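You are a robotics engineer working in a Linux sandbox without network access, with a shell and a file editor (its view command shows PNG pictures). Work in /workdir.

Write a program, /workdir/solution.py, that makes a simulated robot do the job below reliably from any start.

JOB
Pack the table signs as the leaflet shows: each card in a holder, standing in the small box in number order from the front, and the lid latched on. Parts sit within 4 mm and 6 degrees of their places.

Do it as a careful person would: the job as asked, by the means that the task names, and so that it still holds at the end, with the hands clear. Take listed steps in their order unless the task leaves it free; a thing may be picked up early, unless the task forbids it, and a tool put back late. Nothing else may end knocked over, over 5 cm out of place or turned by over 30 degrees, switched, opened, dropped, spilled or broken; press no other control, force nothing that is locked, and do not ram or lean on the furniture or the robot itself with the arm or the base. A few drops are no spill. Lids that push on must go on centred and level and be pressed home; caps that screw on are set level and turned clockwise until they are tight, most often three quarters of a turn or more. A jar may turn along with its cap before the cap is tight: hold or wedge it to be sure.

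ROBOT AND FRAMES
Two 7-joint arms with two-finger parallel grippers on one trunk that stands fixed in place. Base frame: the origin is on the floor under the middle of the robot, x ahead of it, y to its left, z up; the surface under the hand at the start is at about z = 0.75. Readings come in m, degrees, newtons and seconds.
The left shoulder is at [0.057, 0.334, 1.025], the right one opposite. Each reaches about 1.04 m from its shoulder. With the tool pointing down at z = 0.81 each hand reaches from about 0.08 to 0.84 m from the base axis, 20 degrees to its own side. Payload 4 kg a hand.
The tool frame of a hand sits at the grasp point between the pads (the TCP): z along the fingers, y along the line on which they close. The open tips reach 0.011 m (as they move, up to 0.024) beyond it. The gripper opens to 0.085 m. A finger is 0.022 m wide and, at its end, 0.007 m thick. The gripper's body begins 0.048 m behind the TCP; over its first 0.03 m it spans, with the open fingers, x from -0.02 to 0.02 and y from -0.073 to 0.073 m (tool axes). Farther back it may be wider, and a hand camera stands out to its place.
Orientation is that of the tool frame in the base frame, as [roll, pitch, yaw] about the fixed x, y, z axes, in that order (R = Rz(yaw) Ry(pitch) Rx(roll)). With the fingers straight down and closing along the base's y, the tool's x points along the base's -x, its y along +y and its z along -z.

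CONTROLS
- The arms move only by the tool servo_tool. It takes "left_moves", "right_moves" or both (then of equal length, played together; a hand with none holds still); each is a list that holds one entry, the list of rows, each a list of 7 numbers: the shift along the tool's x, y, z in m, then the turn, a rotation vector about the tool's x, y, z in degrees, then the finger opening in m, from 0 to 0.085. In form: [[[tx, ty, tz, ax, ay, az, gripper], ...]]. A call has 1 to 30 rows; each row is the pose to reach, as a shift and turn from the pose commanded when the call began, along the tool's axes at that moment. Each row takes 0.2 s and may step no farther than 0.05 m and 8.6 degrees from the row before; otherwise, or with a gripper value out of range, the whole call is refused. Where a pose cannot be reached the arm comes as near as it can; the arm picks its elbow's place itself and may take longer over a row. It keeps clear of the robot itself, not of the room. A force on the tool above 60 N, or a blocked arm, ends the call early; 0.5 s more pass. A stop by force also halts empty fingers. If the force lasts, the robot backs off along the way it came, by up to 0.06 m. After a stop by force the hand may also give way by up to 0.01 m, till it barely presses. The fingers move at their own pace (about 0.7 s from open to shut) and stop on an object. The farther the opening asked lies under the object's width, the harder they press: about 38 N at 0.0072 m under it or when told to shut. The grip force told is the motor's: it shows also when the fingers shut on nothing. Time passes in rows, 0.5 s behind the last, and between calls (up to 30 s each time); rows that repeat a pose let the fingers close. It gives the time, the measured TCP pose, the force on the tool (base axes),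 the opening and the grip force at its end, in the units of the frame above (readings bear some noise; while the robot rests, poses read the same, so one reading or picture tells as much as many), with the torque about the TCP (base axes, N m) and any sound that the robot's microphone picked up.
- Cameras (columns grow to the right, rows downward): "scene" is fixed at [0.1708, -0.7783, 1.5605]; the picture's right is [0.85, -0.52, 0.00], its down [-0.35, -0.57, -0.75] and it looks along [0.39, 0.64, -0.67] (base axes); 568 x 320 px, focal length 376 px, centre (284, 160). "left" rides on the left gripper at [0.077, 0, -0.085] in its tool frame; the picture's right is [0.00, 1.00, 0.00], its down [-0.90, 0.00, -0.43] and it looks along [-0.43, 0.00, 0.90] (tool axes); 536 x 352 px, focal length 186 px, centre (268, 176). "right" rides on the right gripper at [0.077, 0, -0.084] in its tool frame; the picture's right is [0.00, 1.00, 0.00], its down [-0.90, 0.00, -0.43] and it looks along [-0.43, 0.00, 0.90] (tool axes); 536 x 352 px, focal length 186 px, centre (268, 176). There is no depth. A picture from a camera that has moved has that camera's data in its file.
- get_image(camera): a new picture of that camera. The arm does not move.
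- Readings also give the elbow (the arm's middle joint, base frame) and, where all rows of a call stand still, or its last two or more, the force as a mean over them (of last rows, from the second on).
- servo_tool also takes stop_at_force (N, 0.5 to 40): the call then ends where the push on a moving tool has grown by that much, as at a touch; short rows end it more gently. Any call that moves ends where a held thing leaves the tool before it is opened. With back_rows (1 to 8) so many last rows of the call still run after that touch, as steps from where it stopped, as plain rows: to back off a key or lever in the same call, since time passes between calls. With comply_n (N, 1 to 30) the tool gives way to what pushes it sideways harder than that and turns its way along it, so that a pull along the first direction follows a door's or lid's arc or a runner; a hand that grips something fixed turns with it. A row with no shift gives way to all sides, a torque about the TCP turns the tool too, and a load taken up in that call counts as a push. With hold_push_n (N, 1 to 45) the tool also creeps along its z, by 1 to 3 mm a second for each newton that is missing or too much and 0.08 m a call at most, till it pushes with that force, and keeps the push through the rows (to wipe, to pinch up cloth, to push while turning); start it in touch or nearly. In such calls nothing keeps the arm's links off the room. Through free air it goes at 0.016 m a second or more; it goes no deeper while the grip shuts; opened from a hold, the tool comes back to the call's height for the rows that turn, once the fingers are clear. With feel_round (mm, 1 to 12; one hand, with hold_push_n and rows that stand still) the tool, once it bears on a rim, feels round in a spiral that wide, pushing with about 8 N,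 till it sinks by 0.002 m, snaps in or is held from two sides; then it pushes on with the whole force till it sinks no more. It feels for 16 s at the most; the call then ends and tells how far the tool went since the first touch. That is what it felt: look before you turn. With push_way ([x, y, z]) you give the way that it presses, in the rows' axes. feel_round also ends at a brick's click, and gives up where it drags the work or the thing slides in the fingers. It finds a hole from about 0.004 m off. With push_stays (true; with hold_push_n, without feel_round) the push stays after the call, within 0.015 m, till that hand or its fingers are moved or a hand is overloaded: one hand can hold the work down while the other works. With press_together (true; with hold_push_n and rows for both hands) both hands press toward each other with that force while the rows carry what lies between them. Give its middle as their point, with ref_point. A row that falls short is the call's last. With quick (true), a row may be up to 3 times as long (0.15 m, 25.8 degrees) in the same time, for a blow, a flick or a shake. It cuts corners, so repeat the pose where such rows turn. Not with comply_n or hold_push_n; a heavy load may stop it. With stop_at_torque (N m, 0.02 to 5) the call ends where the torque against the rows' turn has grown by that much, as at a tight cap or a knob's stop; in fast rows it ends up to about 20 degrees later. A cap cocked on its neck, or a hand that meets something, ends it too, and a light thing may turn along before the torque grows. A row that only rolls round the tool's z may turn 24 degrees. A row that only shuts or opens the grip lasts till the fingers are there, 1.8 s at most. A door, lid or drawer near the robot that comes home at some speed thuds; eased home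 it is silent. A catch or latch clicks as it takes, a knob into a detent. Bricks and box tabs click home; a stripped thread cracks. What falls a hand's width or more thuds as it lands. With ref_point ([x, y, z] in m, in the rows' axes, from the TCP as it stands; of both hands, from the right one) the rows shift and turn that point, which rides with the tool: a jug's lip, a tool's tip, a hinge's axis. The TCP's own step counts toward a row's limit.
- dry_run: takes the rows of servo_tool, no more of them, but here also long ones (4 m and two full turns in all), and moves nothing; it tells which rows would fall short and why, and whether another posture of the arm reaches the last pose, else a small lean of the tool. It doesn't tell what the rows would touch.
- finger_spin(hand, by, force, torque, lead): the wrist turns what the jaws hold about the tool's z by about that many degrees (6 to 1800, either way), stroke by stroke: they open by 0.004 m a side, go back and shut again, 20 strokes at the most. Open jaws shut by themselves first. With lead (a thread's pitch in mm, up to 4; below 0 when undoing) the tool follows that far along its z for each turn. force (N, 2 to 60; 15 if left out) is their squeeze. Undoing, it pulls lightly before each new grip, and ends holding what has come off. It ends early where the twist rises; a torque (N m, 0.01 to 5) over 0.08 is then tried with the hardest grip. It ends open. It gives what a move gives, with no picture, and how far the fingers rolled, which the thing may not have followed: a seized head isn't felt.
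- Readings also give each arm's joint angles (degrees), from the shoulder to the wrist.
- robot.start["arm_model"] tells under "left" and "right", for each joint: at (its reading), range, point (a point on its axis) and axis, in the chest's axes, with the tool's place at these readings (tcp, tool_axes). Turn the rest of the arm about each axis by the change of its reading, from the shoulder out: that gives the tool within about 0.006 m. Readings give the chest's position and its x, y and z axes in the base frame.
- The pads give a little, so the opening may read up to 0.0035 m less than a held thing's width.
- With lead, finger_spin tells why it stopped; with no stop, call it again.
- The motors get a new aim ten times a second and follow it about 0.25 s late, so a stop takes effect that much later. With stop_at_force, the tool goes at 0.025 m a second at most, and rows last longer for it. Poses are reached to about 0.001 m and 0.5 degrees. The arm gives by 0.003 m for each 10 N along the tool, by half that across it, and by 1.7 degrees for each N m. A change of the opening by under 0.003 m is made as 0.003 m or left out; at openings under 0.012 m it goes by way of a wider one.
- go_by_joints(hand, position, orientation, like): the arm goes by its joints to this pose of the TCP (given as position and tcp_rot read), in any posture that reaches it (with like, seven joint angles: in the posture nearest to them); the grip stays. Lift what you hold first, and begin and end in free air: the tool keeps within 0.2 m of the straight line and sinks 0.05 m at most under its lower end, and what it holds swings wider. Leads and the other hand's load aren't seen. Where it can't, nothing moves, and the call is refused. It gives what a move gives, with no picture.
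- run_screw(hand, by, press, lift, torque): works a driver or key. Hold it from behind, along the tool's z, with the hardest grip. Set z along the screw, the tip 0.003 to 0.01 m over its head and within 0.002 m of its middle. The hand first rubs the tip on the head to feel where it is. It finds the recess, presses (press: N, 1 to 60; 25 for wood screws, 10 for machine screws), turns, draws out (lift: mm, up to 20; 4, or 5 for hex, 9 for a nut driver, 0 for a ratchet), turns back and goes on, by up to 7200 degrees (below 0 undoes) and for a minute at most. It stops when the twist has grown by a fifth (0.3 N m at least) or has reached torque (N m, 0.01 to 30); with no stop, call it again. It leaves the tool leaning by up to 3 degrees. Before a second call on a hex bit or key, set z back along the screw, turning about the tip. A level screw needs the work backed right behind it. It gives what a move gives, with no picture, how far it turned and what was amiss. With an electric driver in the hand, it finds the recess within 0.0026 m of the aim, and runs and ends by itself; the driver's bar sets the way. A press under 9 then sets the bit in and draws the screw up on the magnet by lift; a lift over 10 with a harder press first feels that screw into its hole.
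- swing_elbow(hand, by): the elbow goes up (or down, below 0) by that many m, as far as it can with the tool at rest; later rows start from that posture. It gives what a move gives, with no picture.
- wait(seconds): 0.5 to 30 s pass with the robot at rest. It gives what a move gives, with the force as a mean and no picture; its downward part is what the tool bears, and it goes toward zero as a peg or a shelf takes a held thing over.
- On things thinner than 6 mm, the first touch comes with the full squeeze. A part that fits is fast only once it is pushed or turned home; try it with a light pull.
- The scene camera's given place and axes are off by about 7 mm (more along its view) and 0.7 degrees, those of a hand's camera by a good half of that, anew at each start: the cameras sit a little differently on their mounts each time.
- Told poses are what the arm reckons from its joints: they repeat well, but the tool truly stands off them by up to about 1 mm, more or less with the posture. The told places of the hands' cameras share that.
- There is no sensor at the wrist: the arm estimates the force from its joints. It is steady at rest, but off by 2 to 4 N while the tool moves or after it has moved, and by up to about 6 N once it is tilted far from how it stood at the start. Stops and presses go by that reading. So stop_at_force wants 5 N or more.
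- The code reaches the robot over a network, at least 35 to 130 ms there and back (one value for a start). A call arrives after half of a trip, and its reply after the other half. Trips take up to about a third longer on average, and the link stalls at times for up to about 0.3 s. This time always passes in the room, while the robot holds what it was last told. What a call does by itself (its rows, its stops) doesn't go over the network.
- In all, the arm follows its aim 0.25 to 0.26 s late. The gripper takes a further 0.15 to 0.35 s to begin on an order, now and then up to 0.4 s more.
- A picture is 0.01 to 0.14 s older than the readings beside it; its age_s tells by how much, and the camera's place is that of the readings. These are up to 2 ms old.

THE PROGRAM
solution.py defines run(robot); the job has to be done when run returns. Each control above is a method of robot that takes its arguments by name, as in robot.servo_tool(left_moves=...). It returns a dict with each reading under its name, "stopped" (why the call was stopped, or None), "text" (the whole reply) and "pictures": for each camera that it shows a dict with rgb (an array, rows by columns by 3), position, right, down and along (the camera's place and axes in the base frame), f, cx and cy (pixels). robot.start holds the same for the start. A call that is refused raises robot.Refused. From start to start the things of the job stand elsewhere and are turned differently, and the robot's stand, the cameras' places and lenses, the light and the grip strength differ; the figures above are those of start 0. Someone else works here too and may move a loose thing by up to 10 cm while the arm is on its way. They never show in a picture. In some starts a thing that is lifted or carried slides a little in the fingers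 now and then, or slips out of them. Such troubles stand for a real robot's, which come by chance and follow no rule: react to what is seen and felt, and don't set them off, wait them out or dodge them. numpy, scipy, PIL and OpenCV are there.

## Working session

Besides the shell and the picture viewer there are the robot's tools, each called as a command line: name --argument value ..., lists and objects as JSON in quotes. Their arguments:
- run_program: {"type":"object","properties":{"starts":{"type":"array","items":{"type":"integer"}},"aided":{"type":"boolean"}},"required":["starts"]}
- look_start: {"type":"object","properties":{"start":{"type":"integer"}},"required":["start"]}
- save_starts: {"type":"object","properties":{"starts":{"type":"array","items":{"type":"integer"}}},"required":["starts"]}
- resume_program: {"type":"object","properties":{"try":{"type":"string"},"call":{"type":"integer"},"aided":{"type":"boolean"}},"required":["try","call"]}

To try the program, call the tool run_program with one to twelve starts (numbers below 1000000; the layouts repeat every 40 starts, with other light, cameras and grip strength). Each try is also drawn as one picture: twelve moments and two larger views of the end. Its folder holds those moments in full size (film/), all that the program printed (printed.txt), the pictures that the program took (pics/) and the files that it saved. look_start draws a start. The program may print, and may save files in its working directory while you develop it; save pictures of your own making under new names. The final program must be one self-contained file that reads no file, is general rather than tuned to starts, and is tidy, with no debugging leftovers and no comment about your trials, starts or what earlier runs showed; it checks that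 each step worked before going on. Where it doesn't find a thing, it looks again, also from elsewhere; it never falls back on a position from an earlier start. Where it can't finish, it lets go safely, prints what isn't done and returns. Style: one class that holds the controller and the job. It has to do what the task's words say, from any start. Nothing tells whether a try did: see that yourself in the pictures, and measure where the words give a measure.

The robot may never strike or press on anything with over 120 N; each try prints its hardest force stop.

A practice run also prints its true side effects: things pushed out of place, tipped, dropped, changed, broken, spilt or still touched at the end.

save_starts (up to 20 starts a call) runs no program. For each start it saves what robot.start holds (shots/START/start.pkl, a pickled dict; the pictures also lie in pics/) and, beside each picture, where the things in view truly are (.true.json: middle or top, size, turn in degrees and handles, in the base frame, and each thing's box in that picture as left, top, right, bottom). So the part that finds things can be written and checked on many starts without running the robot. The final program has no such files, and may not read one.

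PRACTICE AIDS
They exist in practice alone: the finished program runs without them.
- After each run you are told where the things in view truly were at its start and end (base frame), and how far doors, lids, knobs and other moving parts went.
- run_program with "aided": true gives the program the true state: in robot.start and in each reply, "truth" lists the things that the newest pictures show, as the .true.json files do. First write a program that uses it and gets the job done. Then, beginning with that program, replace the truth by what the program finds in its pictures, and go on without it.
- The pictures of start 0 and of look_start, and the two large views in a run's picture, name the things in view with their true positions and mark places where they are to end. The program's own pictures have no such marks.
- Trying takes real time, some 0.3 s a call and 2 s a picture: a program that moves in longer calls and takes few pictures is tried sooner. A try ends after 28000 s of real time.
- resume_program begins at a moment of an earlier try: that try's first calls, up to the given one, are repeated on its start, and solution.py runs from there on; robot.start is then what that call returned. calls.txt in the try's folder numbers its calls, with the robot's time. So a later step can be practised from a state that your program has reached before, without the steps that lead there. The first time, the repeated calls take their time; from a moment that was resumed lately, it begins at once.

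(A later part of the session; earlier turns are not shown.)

```bash
cd /workdir; ls; wc -l src/main.py; sed -n 1,330p src/main.py
```

```text
dev
ed.py
lay.py
lay2.py
mk.sh
mont.py
p
pics
rot.py
rs.py
runs
shots
sn.py
solution.py
src
start0
up.py
v
984 src/main.py
"""Packs the four table signs into the small box in number order and latches the lid on.

Lengths are in millimetres, angles in degrees, and poses are 4 x 4 matrices in the base frame. A thing's frame lies
in the middle of its foot, z up. Things are found by fitting models of their edges to the hand cameras' pictures.
"""
from itertools import cycle, product, takewhile
from types import SimpleNamespace

import cv2
import numpy as np
from numpy.linalg import inv, norm
from scipy.spatial.transform import Rotation

SIDE = {"left": 1, "right": -1}
OTHER = {"left": "right", "right": "left"}
TABLE = 750.0
CLEAR = 925.0  # a hand travels with its TCP at least this high
OPEN = 85.0
TIP = 24.0  # how far the shut fingers reach beyond the TCP
REACH = (303.0, 722.0)  # from the shoulder to the wrist
FOCAL, CENTRE = 186.2, (267.5, 175.5)
ATTEMPTS = 7

BAYS = {"red": -61.5, "yellow": -20.5, "green": 20.5, "blue": 61.5}  # cards 1 to 4, from the front of the box
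VIEWPOINTS = (  # place, heading and lean of the left hand; the right one mirrors them
    ((505, 350, 1060, 0, 22), (505, 130, 1060, 0, 35)), ((570, 330, 1050, -20, 30), (540, 130, 1020, -15, 25)),
    ((500, 400, 1045, -60, 35), (520, 170, 1020, -40, 35)))


# Geometry


def shift(x=0.0, y=0.0, z=0.0):
    pose = np.eye(4)
    pose[:3, 3] = x, y, z
    return pose


def turn(axes, degrees):
    pose = np.eye(4)
    pose[:3, :3] = Rotation.from_euler(axes, degrees, degrees=True).as_matrix()
    return pose


def nudges(steps):
    """Poses for rows of a shift and a rotation vector."""
    steps = np.array(steps, float)
    poses = np.tile(np.eye(4), (len(steps), 1, 1))
    poses[:, :3, 3] = steps[:, :3]
    poses[:, :3, :3] = Rotation.from_rotvec(steps[:, 3:], degrees=True).as_matrix()
    return poses


def offset(pose, reference):
    """The shift and rotation vector that lead from reference to pose."""
    step = inv(reference) @ pose
    return np.r_[step[:3, 3], Rotation.from_matrix(step[:3, :3]).as_rotvec(degrees=True)]


def apart(pose, other):
    return norm((pose - other)[:3, 3])


def yaw_of(pose):
    return np.degrees(np.arctan2(pose[1, 0], pose[0, 0]))


def level(pose, z):
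    return shift(*pose[:2, 3], z) @ turn("z", yaw_of(pose))


def facing(pose, heading):
    """Of the two frames that fit a thing with two like ends, the one whose x is nearer to heading."""
    return pose if np.cos(np.radians(yaw_of(pose) - heading)) >= 0 else pose @ turn("z", 180)


def tool(heading=0.0, lean=0.0):
    """The tool pointing down with its camera toward heading, the fingers leaning that way."""
    return turn("ZY", (heading, -lean)) @ turn("x", 180)


def pinch(height, lean, along=0.0):
    """The tool, in a thing's frame, with the shut fingertips at this height on the thing's xz plane."""
    return shift(along, 0, height) @ tool(0, lean) @ shift(z=-TIP)


def attitude(pose):
    """A tool pose as place, tilt and heading: blending these never winds the wrist the wrong way round."""
    rotation = Rotation.from_matrix(pose[:3, :3] * (1, -1, -1))
    heading = 2 * np.degrees(np.arctan2(*rotation.as_quat(canonical=True)[2:]))
    tilt = (Rotation.from_euler("z", -heading, degrees=True) * rotation).as_rotvec(degrees=True)
    return np.r_[pose[:3, 3], tilt[:2], heading]


def from_attitude(values):
    return shift(*values[:3]) @ turn("z", values[5]) @ nudges([(0, 0, 0, *values[3:5], 0)])[0] @ tool()


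def stretch(hand, pose):
    """The way from the shoulder to the wrist."""
    return (pose @ (0, 0, -309.5, 1))[:3] - (60, 330 * SIDE[hand], 1025)


def reaches(hand, *poses):
    return all(REACH[0] <= norm(stretch(hand, pose)) <= REACH[1] for pose in poses)


def within_reach(hand, pose):
    """The nearest pose at the same height that the hand reaches."""
    x, y, z = stretch(hand, pose)
    scale = np.sqrt(np.clip(x * x + y * y + z * z, REACH[0] ** 2, REACH[1] ** 2) - z * z) / np.hypot(x, y) - 1
    return shift(x * scale, y * scale) @ pose


def gripper_balls(opening):
    """Balls (middle, radius) that cover the gripper, its camera and the wrist."""
    half = opening / 2
    balls = np.array([(0, 8 + half, 13, 12), (0, 20 + half, -27, 16), (0, 36 + 0.7 * half, -45, 18),
                      (0, 50 + 0.4 * half, -62, 18), (-42, 0, -95, 23), (85, 0, -100, 24), (58, 30, -152, 26),
                      (0, 0, -120, 42), (0, 0, -180, 42), (0, 0, -240, 45), (0, 0, -310, 55)])
    return np.r_[balls, balls * (1, -1, 1, 1)]


def clearance(balls, pose, blocks):
    """The least room between balls that ride with pose and blocks (frame, half sizes)."""
    least = np.inf
    for where, size in blocks:
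        relative = inv(where) @ pose
        middles = np.abs(balls[:, :3] @ relative[:3, :3].T + relative[:3, 3])
        least = min(least, (norm(np.maximum(middles - size, 0), axis=1) - balls[:, 3]).min())
    return least


HOLDER_BALLS = np.array([(x, 0, 5, 20) for x in range(-60, 61, 15)], float)


# Vision


def edges(*lines, mirror="", spacing=15.0):
    """A model: probes (point, direction, normal) along lines given as start, end and the way to the lighter side."""
    probes = []
    for line in lines:
        start, end, light = np.reshape(line, (3, 3)).astype(float)
        count = 3 + int(norm(end - start) / spacing)
        probes += [(start + (end - start) * (k + 0.5) / count, end - start, light) for k in range(count)]
    probes = np.array(probes)
    for axis in mirror:
        probes = np.r_[probes, probes * [-1 if name == axis else 1 for name in "xyz"]]
    normals = np.cross(probes[:, 1], probes[:, 2])
    probes[:, 2] = normals / norm(normals, axis=1, keepdims=True)
    return np.dstack([probes, np.tile((1, 0, 0), (len(probes), 1))]).astype(np.float32)


FINGERS = edges(
    (9.8, -46.5, 8.7, 9.6, -43.3, 9.0, 1, 0, 0), (6.6, -42.7, 10.8, -5.3, -42.7, 10.9, 0, 1, 0),
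    (-10.9, -42.6, -0.1, -11.0, -42.7, -22.9, 0, 1, 0), (6.7, -56.0, -22.7, 6.7, -55.9, -1.5, 1, -1, 0),
    (6.8, -66.2, -33.0, 6.7, -61.0, -31.1, 1, 0, 1), (12.0, -71.3, -59.5, 11.6, -74.2, -39.0, 1, -1, 0),
    (-12.0, -61.9, -41.7, -11.9, -60.7, -50.7, -1, 1, 0), (17.0, -33.9, -62.2, 16.8, -40.3, -54.7, 0, -1, -1),
    (16.4, -31.8, -46.4, 16.6, -21.7, -58.2, 0, 1, 1), (9.7, -14.1, -48.3, 9.7, -7.5, -48.4, 0, 0, 1),
    (9.7, -5.8, -49.0, 9.7, -1.7, -50.1, 0, 0, 1), mirror="y", spacing=4)
BOX = edges(
    (104.5, 0, 93, 104.5, 78, 93, -1, 0, 0), (48, 98.3, 93, 84, 98.3, 93, 0, -1, 0),
    (102.5, 87, 93, 93.5, 96.3, 93, -1, -1, 0), (91, 0, 93, 91, 74, 93, 1, 0, 0), (0, 85, 93, 80, 85, 93, 0, 1, 0),
    (41, 90, 79, 41, 108, 79, 1, 0, 0), (48, 90, 79, 48, 108, 79, -1, 0, 0),
    (0, 79.5, 14, 63, 79.5, 14, 0, -1, 0), mirror="xy")
LID = edges(
    (102.3, 42, 14, 102.3, 86, 14, -1, 0, 0), (0, 109.3, 12.5, 80, 109.3, 12.5, 0, -1, 0),
    (99.5, 97, 13, 90, 106.5, 13, -1, -1, 0), (0, 7.8, 32, 36, 7.8, 32, 0, 1, 0),
    (41, 0, 35.5, 41, 4, 35.5, 1, 0, 0), (41, 0, 9.5, 41, 4, 9.5, 1, 0, 0), mirror="xy")
HOLDER_OUTLINE = edges(
    (0, 18.3, 4, 73, 18.3, 4, 0, -1, 0), (74, 0, 4.5, 74, 17, 4.5, -1, 0, 0), (0, 4.5, 62, 73, 4.5, 62, 0, -1, 0),
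    (74.3, 0, 10, 74.3, 0, 58, -1, 0, 0), (74.5, 0, 62, 74.5, 3.5, 62, -1, 0, 0), mirror="xy")
HOLDER = np.r_[HOLDER_OUTLINE, edges((0, 2.5, 62, 73, 2.5, 62, 0, 1, 0), mirror="xy")]
CARD_HEADER = edges(
    (0, 0, 70.3, 69, 0, 70.3, 0, 0, -1), (0, 0, 56, 69, 0, 56, 0, 0, 1), (70, 0, 57, 70, 0, 69, -1, 0, 0), mirror="x")
CARD_TOP = np.r_[CARD_HEADER, edges(
    (0, 1.1, 70, 69, 1.1, 70, 0, -1, 0), (70, 0, 70, 70, 0.5, 70, -1, 0, 0), mirror="xy")]
CARD_FACE = np.r_[CARD_HEADER, edges(
    (0, 0, 4.7, 69, 0, 4.7, 0, 0, -1), (0, 0, -0.2, 69, 0, -0.2, 0, 0, 1), (70, 0, 1, 70, 0, 4, -1, 0, 0), mirror="x")]
LYING = shift(35, 0, 1) @ turn("z", -90) @ turn("x", 90)  # a card in a level frame whose x runs from header to foot
CARD_FLAT = CARD_FACE @ LYING.T.astype(np.float32)
EDGE = edges((0, 0, 0, 0, 300, 0, 1, 0, 0), mirror="y", spacing=8)
LATCH_CORNERS = np.array([(38.5, -3, -1.5), (38.5, 2.5, -1.5), (37.5, -13, 29), (39, -1.5, 31), (21, 13, 23)])

random = np.random.default_rng(0)


def outline(camera, corners, shape, zoom=1):
    """The picture's mask of the convex body whose corners are given for positive x and mirrored."""
    seen = (np.r_[corners, np.multiply(corners, (-1, 1, 1))] - camera[:3, 3]) @ camera[:3, :3]
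    pixels = (CENTRE + FOCAL * seen[:, :2] / seen[:, 2:] + 0.5) * zoom - 0.5
    return cv2.fillConvexPoly(np.zeros(shape, np.uint8), cv2.convexHull(np.rint(pixels).astype(np.int32)), 1)


def finger_mask(mount, gap, shape):
    """1 where the camera sees past the fingers."""
    half = gap / 2
    tip = TIP - 13 * (half / 42.5) ** 2.7
    knuckle = [(11, half, tip - 38), (8, half + 23, tip - 42)]
    parts = ([(11, half, tip), (11, half + 8, tip), (8, half + 15, tip - 14)] + knuckle,
             [(12, 62 + 0.3 * half, tip - 80.5 + 0.6 * half), (17, 8 + 0.35 * half, -56)] + knuckle,
             [(11, 0, -47), (11, 40, -47), (22, 40, -70), (22, 0, -70)])
    hidden = sum(outline(mount, np.multiply(part, (1, side, 1)), shape) for part in parts for side in (1, -1))
    return cv2.erode(np.float32(hidden == 0), np.ones((7, 7), np.uint8), borderValue=0)


def view_of(rgb, camera, clear):
    return SimpleNamespace(rgb=rgb.astype(np.float32), camera=camera, clear=clear, slopes={})


def shade(view, kind):
    """The picture as one channel in which pale plastic, anything bright or one card's colour is light."""
    light = np.log(view.rgb + 15)
    if kind == "pale":
        return light[..., 2]
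    if kind == "bright":
        return light.max(2)
    lit = light[light[..., 1] > np.median(light[..., 1])]
    r, g, b = (light - np.median(lit - lit[:, 1:2], axis=0)).transpose(2, 0, 1)
    excess = {"red": r - np.maximum(g, b), "yellow": np.minimum(r, g) - b,
              "green": 2 * (g - np.maximum(r, b)), "blue": 1.5 * (b - np.maximum(r, g))}[kind]
    return 0.25 * np.maximum(excess, 0)


def slopes(view, kind, blur):
    """The gradient over its local strength, and as a third channel where it counts."""
    if (kind, blur) not in view.slopes:
        gy, gx = np.gradient(cv2.GaussianBlur(shade(view, kind), (0, 0), blur))
        strength = 1.5 * np.sqrt(cv2.GaussianBlur(gx * gx + gy * gy, (0, 0), 2 * blur + 1) + (0.012 / blur) ** 2)
        view.slopes[kind, blur] = np.dstack([gx / strength, gy / strength, np.ones_like(gx)]) * view.clear[..., None]
    return view.slopes[kind, blur]


def responses(view, model, poses, kind, blur):
    """For each pose and probe: how well the picture shows that edge, and how far it could."""
    relative = (inv(view.camera) @ poses)[:, :3].astype(np.float32).transpose(1, 0, 2)
    point, along, normal = (relative @ model[:, k].T for k in range(3))
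    depth = np.maximum(point[2], 1)
    side = np.clip(10 * (point * normal).sum(0) / norm(point, axis=0), -1, 1)
    across = point[1] * along[2] - point[2] * along[1], point[2] * along[0] - point[0] * along[2]
    slope = cv2.remap(slopes(view, kind, blur), FOCAL * point[0] / depth + CENTRE[0],
                      FOCAL * point[1] / depth + CENTRE[1], cv2.INTER_LINEAR)
    found = (slope[..., 0] * across[0] + slope[..., 1] * across[1]) * side / (np.hypot(*across) + 1e-6)
    return found, slope[..., 2] * np.abs(side)


def score(views, model, poses, kind, blur):
    parts = np.array_split(poses, len(poses) // 1000 + 1)
    return np.concatenate([sum(responses(view, model, part, kind, blur)[0].mean(1) for view in views)
                           for part in parts])


def refine(views, model, pose, spread, kind="pale", samples=1500, rounds=12, prior=0.002):
    """The best fit within plus or minus spread (shifts and turns) of pose, and its quality from 0 to about 1."""
    steps = random.uniform(-1, 1, (samples, 6))
    steps[0] = 0
    for k in range(rounds):
        marks = score(views, model, pose @ nudges(steps * spread), kind, 1.6 if k < 2 else 0.8)
        best = steps[np.argsort(prior * (steps ** 2).sum(1) - marks)[:max(40 - 3 * k, 20)]]
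        a, b, c = best[random.integers(len(best), size=(3, 250))]
        bred = a + (b - c) * random.random((250, 1)) + random.normal(size=a.shape) * 0.15 * 0.7 ** k
        steps = np.r_[best, np.clip(bred, -1, 1)]
    pose = pose @ nudges(best[:1] * spread)[0]
    found, visible = np.sum([responses(view, model, pose[None], kind, 0.8) for view in views], axis=(0, 2, 3))
    return pose, found / max(visible, 0.2 * len(model))


def search(views, model, middle, span, turns, kind="pale", count=3):
    """Fits, best first, from all over a level rectangle (half sizes span) and turned by up to turns degrees."""
    grid = np.meshgrid(np.arange(-span[0], span[0], 6), np.arange(-span[1], span[1], 6), np.arange(-turns, turns, 5))
    x, y, yaw = (axis.ravel() for axis in grid)
    steps = np.c_[x, y, np.zeros((len(x), 3)), yaw]
    mixed = random.permutation(model)
    for probes, keep in ((20, 20000), (60, 2000), (len(model), 2000)):
        parts = np.array_split(steps, len(steps) // 20000 + 1)
        marks = np.concatenate([score(views, mixed[:probes], middle @ nudges(part), kind, 1.6) for part in parts])
        steps = steps[np.argsort(-marks)[:keep]]
    fits = []
    while len(steps) and len(fits) < count:
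        fits.append(refine(views, model, middle @ nudges(steps[:1])[0], (9, 9, 0, 0, 0, 6), kind, samples=500))
        steps = steps[norm((steps - steps[0])[:, :2], axis=1) > 20]
    return sorted(fits, key=lambda fit: -fit[1])


def locate(views, model, guess, least, name, kind="pale", fine=(3, 3, 4, 0, 0, 1.5)):
    """The pose of a thing that should stand about at guess."""
    rough, _ = refine(views, model, guess, (25, 25, 0, 0, 0, 8), kind, samples=4000)
    pose, quality = refine(views, model, rough, fine, kind)
    require(quality > least, f"the {name} is not where it was seen")
    return pose


def calibrate(rgb):
    """Where a hand's camera truly sits in the tool frame, from its picture of the open fingers."""
    nominal = shift(76.8, 0, -84.6) @ turn("xyz", (-25.5, 0, 90))
    views = [view_of(rgb, nominal, np.ones(rgb.shape[:2], np.float32))]
    rough, _ = refine(views, FINGERS, np.eye(4), (13, 13, 13, 0, 0, 0), samples=20000, rounds=4)
    fingers, _ = refine(views, FINGERS, rough, (2, 2, 2, 1.2, 1.2, 1.2), rounds=18, prior=0.01)
    return inv(fingers) @ nominal


def latch_angle(view, box, hand):
    """How far the black latch on that hand's side stands open, by its silhouette."""
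    bright = view.rgb.max(2)
    dark = cv2.resize(np.clip(2.2 - 4 * bright / np.percentile(bright, 75), -1, 1), None, fx=3, fy=3)
    hinge = box @ turn("z", 90 - 90 * SIDE[hand]) @ shift(0, 107.5, 74)

    def darkness(angle):
        return dark[outline(inv(hinge @ turn("x", -angle)) @ view.camera, LATCH_CORNERS, dark.shape, 3) > 0].sum()

    return max(range(-6, 168, 2), key=darkness)


def require(condition, trouble):
    if not condition:
        raise RuntimeError(trouble)


class Packer:
    """The controller and the job. A step that goes wrong raises RuntimeError and is tried again after a new look."""

    def __init__(self, robot):
        self.robot = robot
        self.state = dict(robot.start)
        self.mount = {hand: calibrate(robot.start["pictures"][hand]["rgb"]) for hand in SIDE}
        self.aim = {hand: self.pose(hand) for hand in SIDE}
        self.opening = dict.fromkeys(SIDE, OPEN)
        self.held = {}  # for a hand that holds something, that thing's pose in the tool frame
        self.clicks = 0
```

```bash
cd /workdir; sed -n 330,660p src/main.py
```

```text
        self.clicks = 0
        self.viewpoints = cycle(VIEWPOINTS)
        self.overview = []
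        self.inspection = {}  # views into the box since the hands last moved
        self.box = None
        self.edge = None  # the table's front edge, x pointing onto the table
        self.holders = []
        self.cards = {}  # the cards that stand in the rack
        self.slots = {}  # the holders that stand in their bays, in the box's frame

    # Readings and motion

    def note(self, reply):
        self.state.update(reply)
        self.clicks += reply["text"].count("click")
        return reply

    def pose(self, hand):
        return shift(*np.multiply(self.state[hand + "_position"], 1000)) @ turn("xyz", self.state[hand + "_tcp_rot"])

    def gap(self, hand):
        return self.state[hand + "_finger_gap"] * 1000

    def force(self, hand):
        return np.array(self.state[hand + "_force"])

    def look(self, hand):
        """A picture taken with the hand at rest."""
        for _ in range(3):
            before = self.pose(hand)
            rgb = self.note(self.robot.get_image(camera=hand))["pictures"][hand]["rgb"]
            if norm(offset(self.pose(hand), before) * (1, 1, 1, 3, 3, 3)) < 0.8:
                break
        clear = finger_mask(self.mount[hand], self.gap(hand), rgb.shape[:2])
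        return view_of(rgb, self.pose(hand) @ self.mount[hand], clear)

    def path(self, hand, poses, step):
        """Poses, one for each row, that lead from the hand's aim through the given ones."""
        rows = [self.aim[hand]]
        for pose in poses:
            start, end = attitude(rows[-1]), attitude(pose)
            count = int(max(norm((end - start)[:3]) / step, norm((end - start)[3:]) / 6)) + 1
            for count in range(count, 4 * count + 4):
                leg = [within_reach(hand, from_attitude(values)) for values in np.linspace(start, end, count + 1)[1:]]
                if max(map(apart, rows[-1:] + leg, leg)) < 48:
                    break
            rows += leg
        return rows[1:]

    def play(self, paths, pressing=False, **options):
        """Runs hands through paths of equal length; False if a touch that was to be expected ended them."""
        for first in range(0, max(map(len, paths.values())), 30):
            moves = {}
            for hand, poses in paths.items():
                steps = np.array([offset(pose, self.aim[hand]) for pose in poses[first:first + 30]])
                rows = np.c_[steps[:, :3] / 1000, steps[:, 3:], np.full(len(steps), self.opening[hand] / 1000)]
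                moves[hand + "_moves"] = [rows.tolist()]
            self.inspection = {}
            stopped = self.note(self.robot.servo_tool(**moves, **options))["stopped"]
            for hand, poses in paths.items():
                self.settle(hand, poses[first:first + 30][-1], stopped, pressing)
            for hand in list(self.held):
                if self.gap(hand) < 0.6:
                    del self.held[hand]
                    raise RuntimeError(f"the {hand} hand lost what it held")
            if stopped:
                require(pressing or "stop_at_force" in options, stopped)
                return False
        return True

    def settle(self, hand, goal, stopped, pressing):
        """Keeps track of the pose commanded, from which the next call's rows count."""
        if not (stopped or pressing) and apart(self.pose(hand), goal) > 3:
            self.note(self.robot.wait(seconds=0.5))
        miss = offset(self.pose(hand), goal)
        pressing = pressing or norm(self.force(hand)) > 10
        share = 1.0 if stopped else 0.0 if pressing else 1.0 if norm(miss[:3]) > 3 else 0.3
        self.aim[hand] = goal @ nudges([miss * share])[0]
        require(stopped or pressing or norm(miss[:3]) < 20, f"the {hand} arm fell short")

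    def move(self, hand, *poses, step=40, **options):
        return self.play({hand: self.path(hand, poses, step)}, **options)

    def fingers(self, hand, opening):
        self.opening[hand] = opening
        self.play({hand: [self.aim[hand]]}, pressing=True)

    def rise(self, hand, height):
        if self.aim[hand][2, 3] < height - 10:
            self.move(hand, shift(z=height - self.aim[hand][2, 3]) @ self.aim[hand], step=30)

    def travel(self, hand, pose, opening=OPEN):
        """Goes up, across and down to pose, or as near to it as the hand reaches."""
        height = CLEAR + 20 * (hand in self.held)
        self.rise(hand, height - 15)
        swing, lift = self.state[hand + "_joint angles"][:2]
        if abs(swing) > 110 or lift < -3:
            self.home(hand)
        if hand not in self.held:
            self.opening[hand] = opening
        self.move(hand, *(shift(z=max(0, height - end[2, 3])) @ end for end in (self.aim[hand], pose)), pose)

    def home(self, hand):
        """Brings the arm into the posture from which it works."""
        self.rise(hand, 1040)
        self.note(self.robot.go_by_joints(hand=hand, position=[0.42, 0.42 * SIDE[hand], 1.12],
                                          orientation=[180, 0, 0], like=[-14, 5, 0, 85, 0, 90, 14]))
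        self.aim[hand] = self.pose(hand)

    def park(self, hand):
        pose = shift(440, 490 * SIDE[hand], 1010) @ tool(-30 * SIDE[hand], 10)
        if apart(self.aim[hand], pose) > 5:
            self.travel(hand, pose)

    def grasp(self, hand, thing, width):
        """Shuts the fingers on a thing of this width that stands at this pose."""
        self.fingers(hand, 0)
        if abs(self.gap(hand) - width) > 0.6 + 0.1 * width:
            self.fingers(hand, width + 12)
            self.move(hand, self.aim[hand] @ shift(z=-40), step=15)
            raise RuntimeError(f"the {hand} hand did not get a proper grip")
        self.held[hand] = inv(self.pose(hand)) @ thing
        self.held[hand][1, 3] = 0  # the fingers centre it

    def carried(self, hand):
        return self.pose(hand) @ self.held[hand]

    def release(self, hand, opening, back):
        del self.held[hand]
        self.fingers(hand, opening)
        self.move(hand, self.aim[hand] @ shift(z=-back), step=15)

    def approach(self, hand, *poses, step=12):
        """Goes on gently; on a touch it backs off and the step has failed."""
        start = self.aim[hand]
        if not self.move(hand, *poses, step=step, stop_at_force=10):
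            self.move(hand, start, step=15)
            raise RuntimeError(f"something is in the way of the {hand} hand")

    def carry(self, hand, *poses, step=30, **options):
        """Moves the held thing through these poses."""
        return self.move(hand, *(pose @ inv(self.held[hand]) for pose in poses), step=step, **options)

    def set_down(self, hand, place):
        """Lowers the held thing till it touches; tells how far over its place it then should be."""
        self.carry(hand, shift(z=-10) @ place, step=5, stop_at_force=6)
        return (self.carried(hand) - place)[2, 3]

    def seat(self, hand, place):
        """Sets the held thing into a snug place, feeling round if it lands on an edge; True if it went in."""
        height = self.set_down(hand, place)
        if not 7 < height < 19:
            return height <= 7
        self.move(hand, shift(z=4) @ self.aim[hand])
        self.play({hand: [self.aim[hand]] * 3}, pressing=True, hold_push_n=8, feel_round=6,
                  push_way=(-self.aim[hand][2, :3]).tolist())
        self.aim[hand] = self.pose(hand)
        return (self.carried(hand) - place)[2, 3] < height - 6

    # Looking

    def survey(self):
        """Looks over the whole table with both hands, from other places each time, and finds the things."""
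        hands = sorted(SIDE, key=lambda hand: SIDE[hand] * self.aim[hand][1, 3])
        views = []
        for (x, y, z, heading, lean), hand in product(next(self.viewpoints), hands):
            self.travel(hand, shift(x, y * SIDE[hand], z) @ tool(heading * SIDE[hand], lean))
            views.append(self.look(hand))
        self.box, quality = search(views, BOX, shift(620, -150, TABLE), (250, 280), 45)[0]
        require(quality > 0.3, "the box is not to be seen")
        self.edge, quality = refine(views, EDGE, shift(450, 0, TABLE), (170, 0, 0, 0, 0, 3), "bright", samples=4000)
        require(quality > 0.4, "the table's edge is not to be seen")
        self.holders = []
        if len(self.slots) < len(BAYS):
            for holder, quality in search(views, HOLDER_OUTLINE, shift(700, 50, TABLE), (350, 400), 90, count=12):
                free = apart(holder, self.box) > 115 and all(apart(holder, other) > 30 for other in self.holders)
                if free and quality > 0.42:
                    self.holders.append(holder)
            del self.holders[len(BAYS) - len(self.slots) - len(self.held):]
        self.cards = {}
        for colour in BAYS:
            card, quality = search(views, CARD_TOP, shift(620, 260, TABLE + 6), (270, 220), 50, colour)[0]
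            if quality > 0.27:
                self.cards[colour] = card
        self.overview = views

    def find_box(self, views):
        self.box = locate(views, BOX, level(self.box, TABLE), 0.42, "box")

    def inspect(self, hand):
        """Two views into the box from above; measures the box anew."""
        if hand not in self.inspection:
            self.park(OTHER[hand])
            first, second = (self.box @ shift(x, y * SIDE[hand], 155) @ tool(-90 * SIDE[hand], 22)
                             for x, y in ((35, 15), (-35, 35)))
            self.travel(hand, first)
            views = [self.look(hand)]
            self.move(hand, second)
            views.append(self.look(hand))
            self.find_box(views)
            self.inspection[hand] = views
        return self.inspection[hand]

    def obstacles(self, but=None):
        blocks = [(self.box, (104, 98, 95)), (self.box, (45, 132, 80))]
        blocks += [(holder, (74, 5, 62)) for holder in self.holders if holder is not but]
        return blocks + [(card, (72, 18, 70)) for card in self.cards.values()]

    def lane(self):
        """The middle of the free strip of table between the box and the rack."""
        left = min([card[1, 3] - 35 for card in self.cards.values()] + [self.box[1, 3] + 350])
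        return shift(self.edge[0, 3] + 160, (self.box[1, 3] + 130 + left) / 2, TABLE)

    def free_spot(self, hand):
        """A place in the lane where the hand can stand its holder, and from where the right hand can take it."""
        grip, blocks, lane = inv(self.held[hand]), self.obstacles(), self.lane()
        heading = yaw_of(self.carried(hand))

        def cost(spot):
            room = min(clearance(HOLDER_BALLS, spot, blocks), clearance(gripper_balls(16), spot @ grip, blocks))
            far = max(0, norm(stretch("right", spot @ tool(90, 20))) - 660)
            return (1000 * (not reaches(hand, spot @ grip, shift(z=40) @ spot @ grip))
                    + 20 * max(0, 20 - room) + 2 * far + apart(spot, lane))

        return min((facing(lane @ shift(x, y) @ turn("z", yaw_of(self.box) + 90), heading)
                    for x, y in product(range(-105, 91, 15), range(-30, 31, 15))), key=cost)

    # Holders

    def bay(self, colour):
        return self.box @ shift(BAYS[colour], 0, 4) @ turn("z", 90)

    def bay_entry(self, colour):
        """How a holder is held in its bay: in the outer bays it leans inward, so the hand clears the rim."""
        lean = -10 * np.sign(BAYS[colour]) * (abs(BAYS[colour]) > 41)
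        return self.bay(colour) @ shift(z=18 * np.sin(np.radians(abs(lean)))) @ turn("x", lean)

    def reaches_bay(self, hand, colour, grip):
        entry = self.bay_entry(colour) @ grip
        return hand == "right" and reaches(hand, entry, shift(z=100) @ entry)

    @staticmethod
    def holder_way(holder, grip, roll):
        """The tool round a holder's top, and the holder tipped by roll on its foot's edge to meet that tool."""
        top, edge = shift(z=62), shift(y=-18 * np.sign(roll))
        around = holder @ top @ turn("x", roll) @ shift(y=-roll / 5) @ inv(top) @ grip
        return around, holder @ edge @ turn("x", roll) @ inv(edge)

    def plan_holder(self, holder, colour):
        """The hand, the holder's frame for it, the grip and the roll that take a holder with least ado."""
        blocks, plans = self.obstacles(but=holder), []
        for hand, roll, lean, along in product(SIDE, range(0, 37, 6), (0, 9, 18, 25), (0, -25, 25)):
            outward = holder[:2, 3] - (60, 330 * SIDE[hand])
            heading = np.degrees(np.arctan2(outward[1], outward[0])) - 25 * SIDE[hand]
            thing = facing(holder, np.clip(heading, -60, 60))
            roll *= np.sign(thing[:2, 1] @ outward)
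            grip = pinch(41, lean, along)
            around, tipped = self.holder_way(thing, grip, roll)
            if reaches(hand, around, shift(z=15) @ tipped @ grip):
                room = min(clearance(gripper_balls(36), pose, blocks) for pose in (around, tipped @ grip))
                cost = abs(roll) + 0.1 * lean + 0.25 * abs(along) + max(0, 12 - room)
                if room > 3:
                    plans.append((cost + 20 * (not self.reaches_bay(hand, colour, grip)), hand, thing, grip, roll))
        require(plans, "no hand can get at the holder")
        return min(plans, key=lambda plan: plan[0])[1:]

    def take_holder(self, colour):
        require(self.holders, "no holder is to be seen")
        nearest = min(self.holders, key=lambda holder: apart(holder, self.lane()))
        hand, guess, grip, roll = self.plan_holder(nearest, colour)
        self.holders = [holder for holder in self.holders if holder is not nearest]
        self.park(OTHER[hand])
        self.travel(hand, self.holder_way(guess, grip, roll)[0] @ shift(z=-70))
        holder = locate([self.look(hand)], HOLDER, guess, 0.4, "holder", fine=(3, 3, 0, 0, 0, 1.5))
        require(apart(holder, guess) < 12, "the holder has been moved")
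        around, tipped = self.holder_way(holder, grip, roll)
        self.fingers(hand, 30 + abs(roll) / 4)
        self.approach(hand, around @ shift(z=-35), around)
        again, quality = refine([self.look(hand)], HOLDER, holder, (25, 6, 0, 0, 0, 3))
        require(quality > 0.4 and apart(again, holder) < 4, "the holder has been moved")
        if roll:
            self.move(hand, tipped @ grip, step=6)
        self.grasp(hand, tipped, 7.2)
        self.carry(hand, shift(z=15) @ tipped)
        self.glide(hand, self.free_spot(hand))

    def glide(self, hand, place):
        """Carries the held holder just over the table to place, or as far as the way is free."""
        held, blocks = self.held[hand], self.obstacles()

        def free(pose):
            return min(clearance(HOLDER_BALLS, pose @ held, blocks), clearance(gripper_balls(8), pose, blocks)) > 4

        way = list(takewhile(free, self.path(hand, [shift(z=18) @ place @ inv(held)], 15)))
        if way:
            self.move(hand, way[-1], step=30)

    def put_aside(self, hand):
        """Stands the held holder on the table, from where it can be taken anew."""
        place = self.free_spot(hand)
        if apart(self.carried(hand), place) > 40:
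            self.travel(hand, shift(z=30) @ place @ inv(self.held[hand]))
        require(self.set_down(hand, place) < 28, "something lies where the holder was to stand")
        self.release(hand, 16, 40)

    def enter_bay(self, hand, colour):
        """Lowers the held holder into its bay; False if this grip won't do for that."""
        grip = inv(self.held[hand])
        if not self.reaches_bay(hand, colour, grip):
            return False
        self.travel(hand, shift(z=120) @ self.bay_entry(colour) @ grip)
        view = self.look(hand)
        self.find_box([view])
        _, in_place = refine([view], HOLDER, self.carried(hand), (1.5, 0.5, 1.5, 0, 1, 0))
        if in_place < 0.33 or not self.reaches_bay(hand, colour, grip):
            return False
        entry = self.bay_entry(colour)
        self.carry(hand, shift(z=115) @ entry)
        return self.seat(hand, entry)

    def fill_bay(self, colour):
        if not self.held:
            self.take_holder(colour)
        hand, = self.held
        self.park(OTHER[hand])
        if self.enter_bay(hand, colour):
            self.release(hand, 16, 25)
        else:
            self.put_aside(hand)

    def bay_filled(self, colour):
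```

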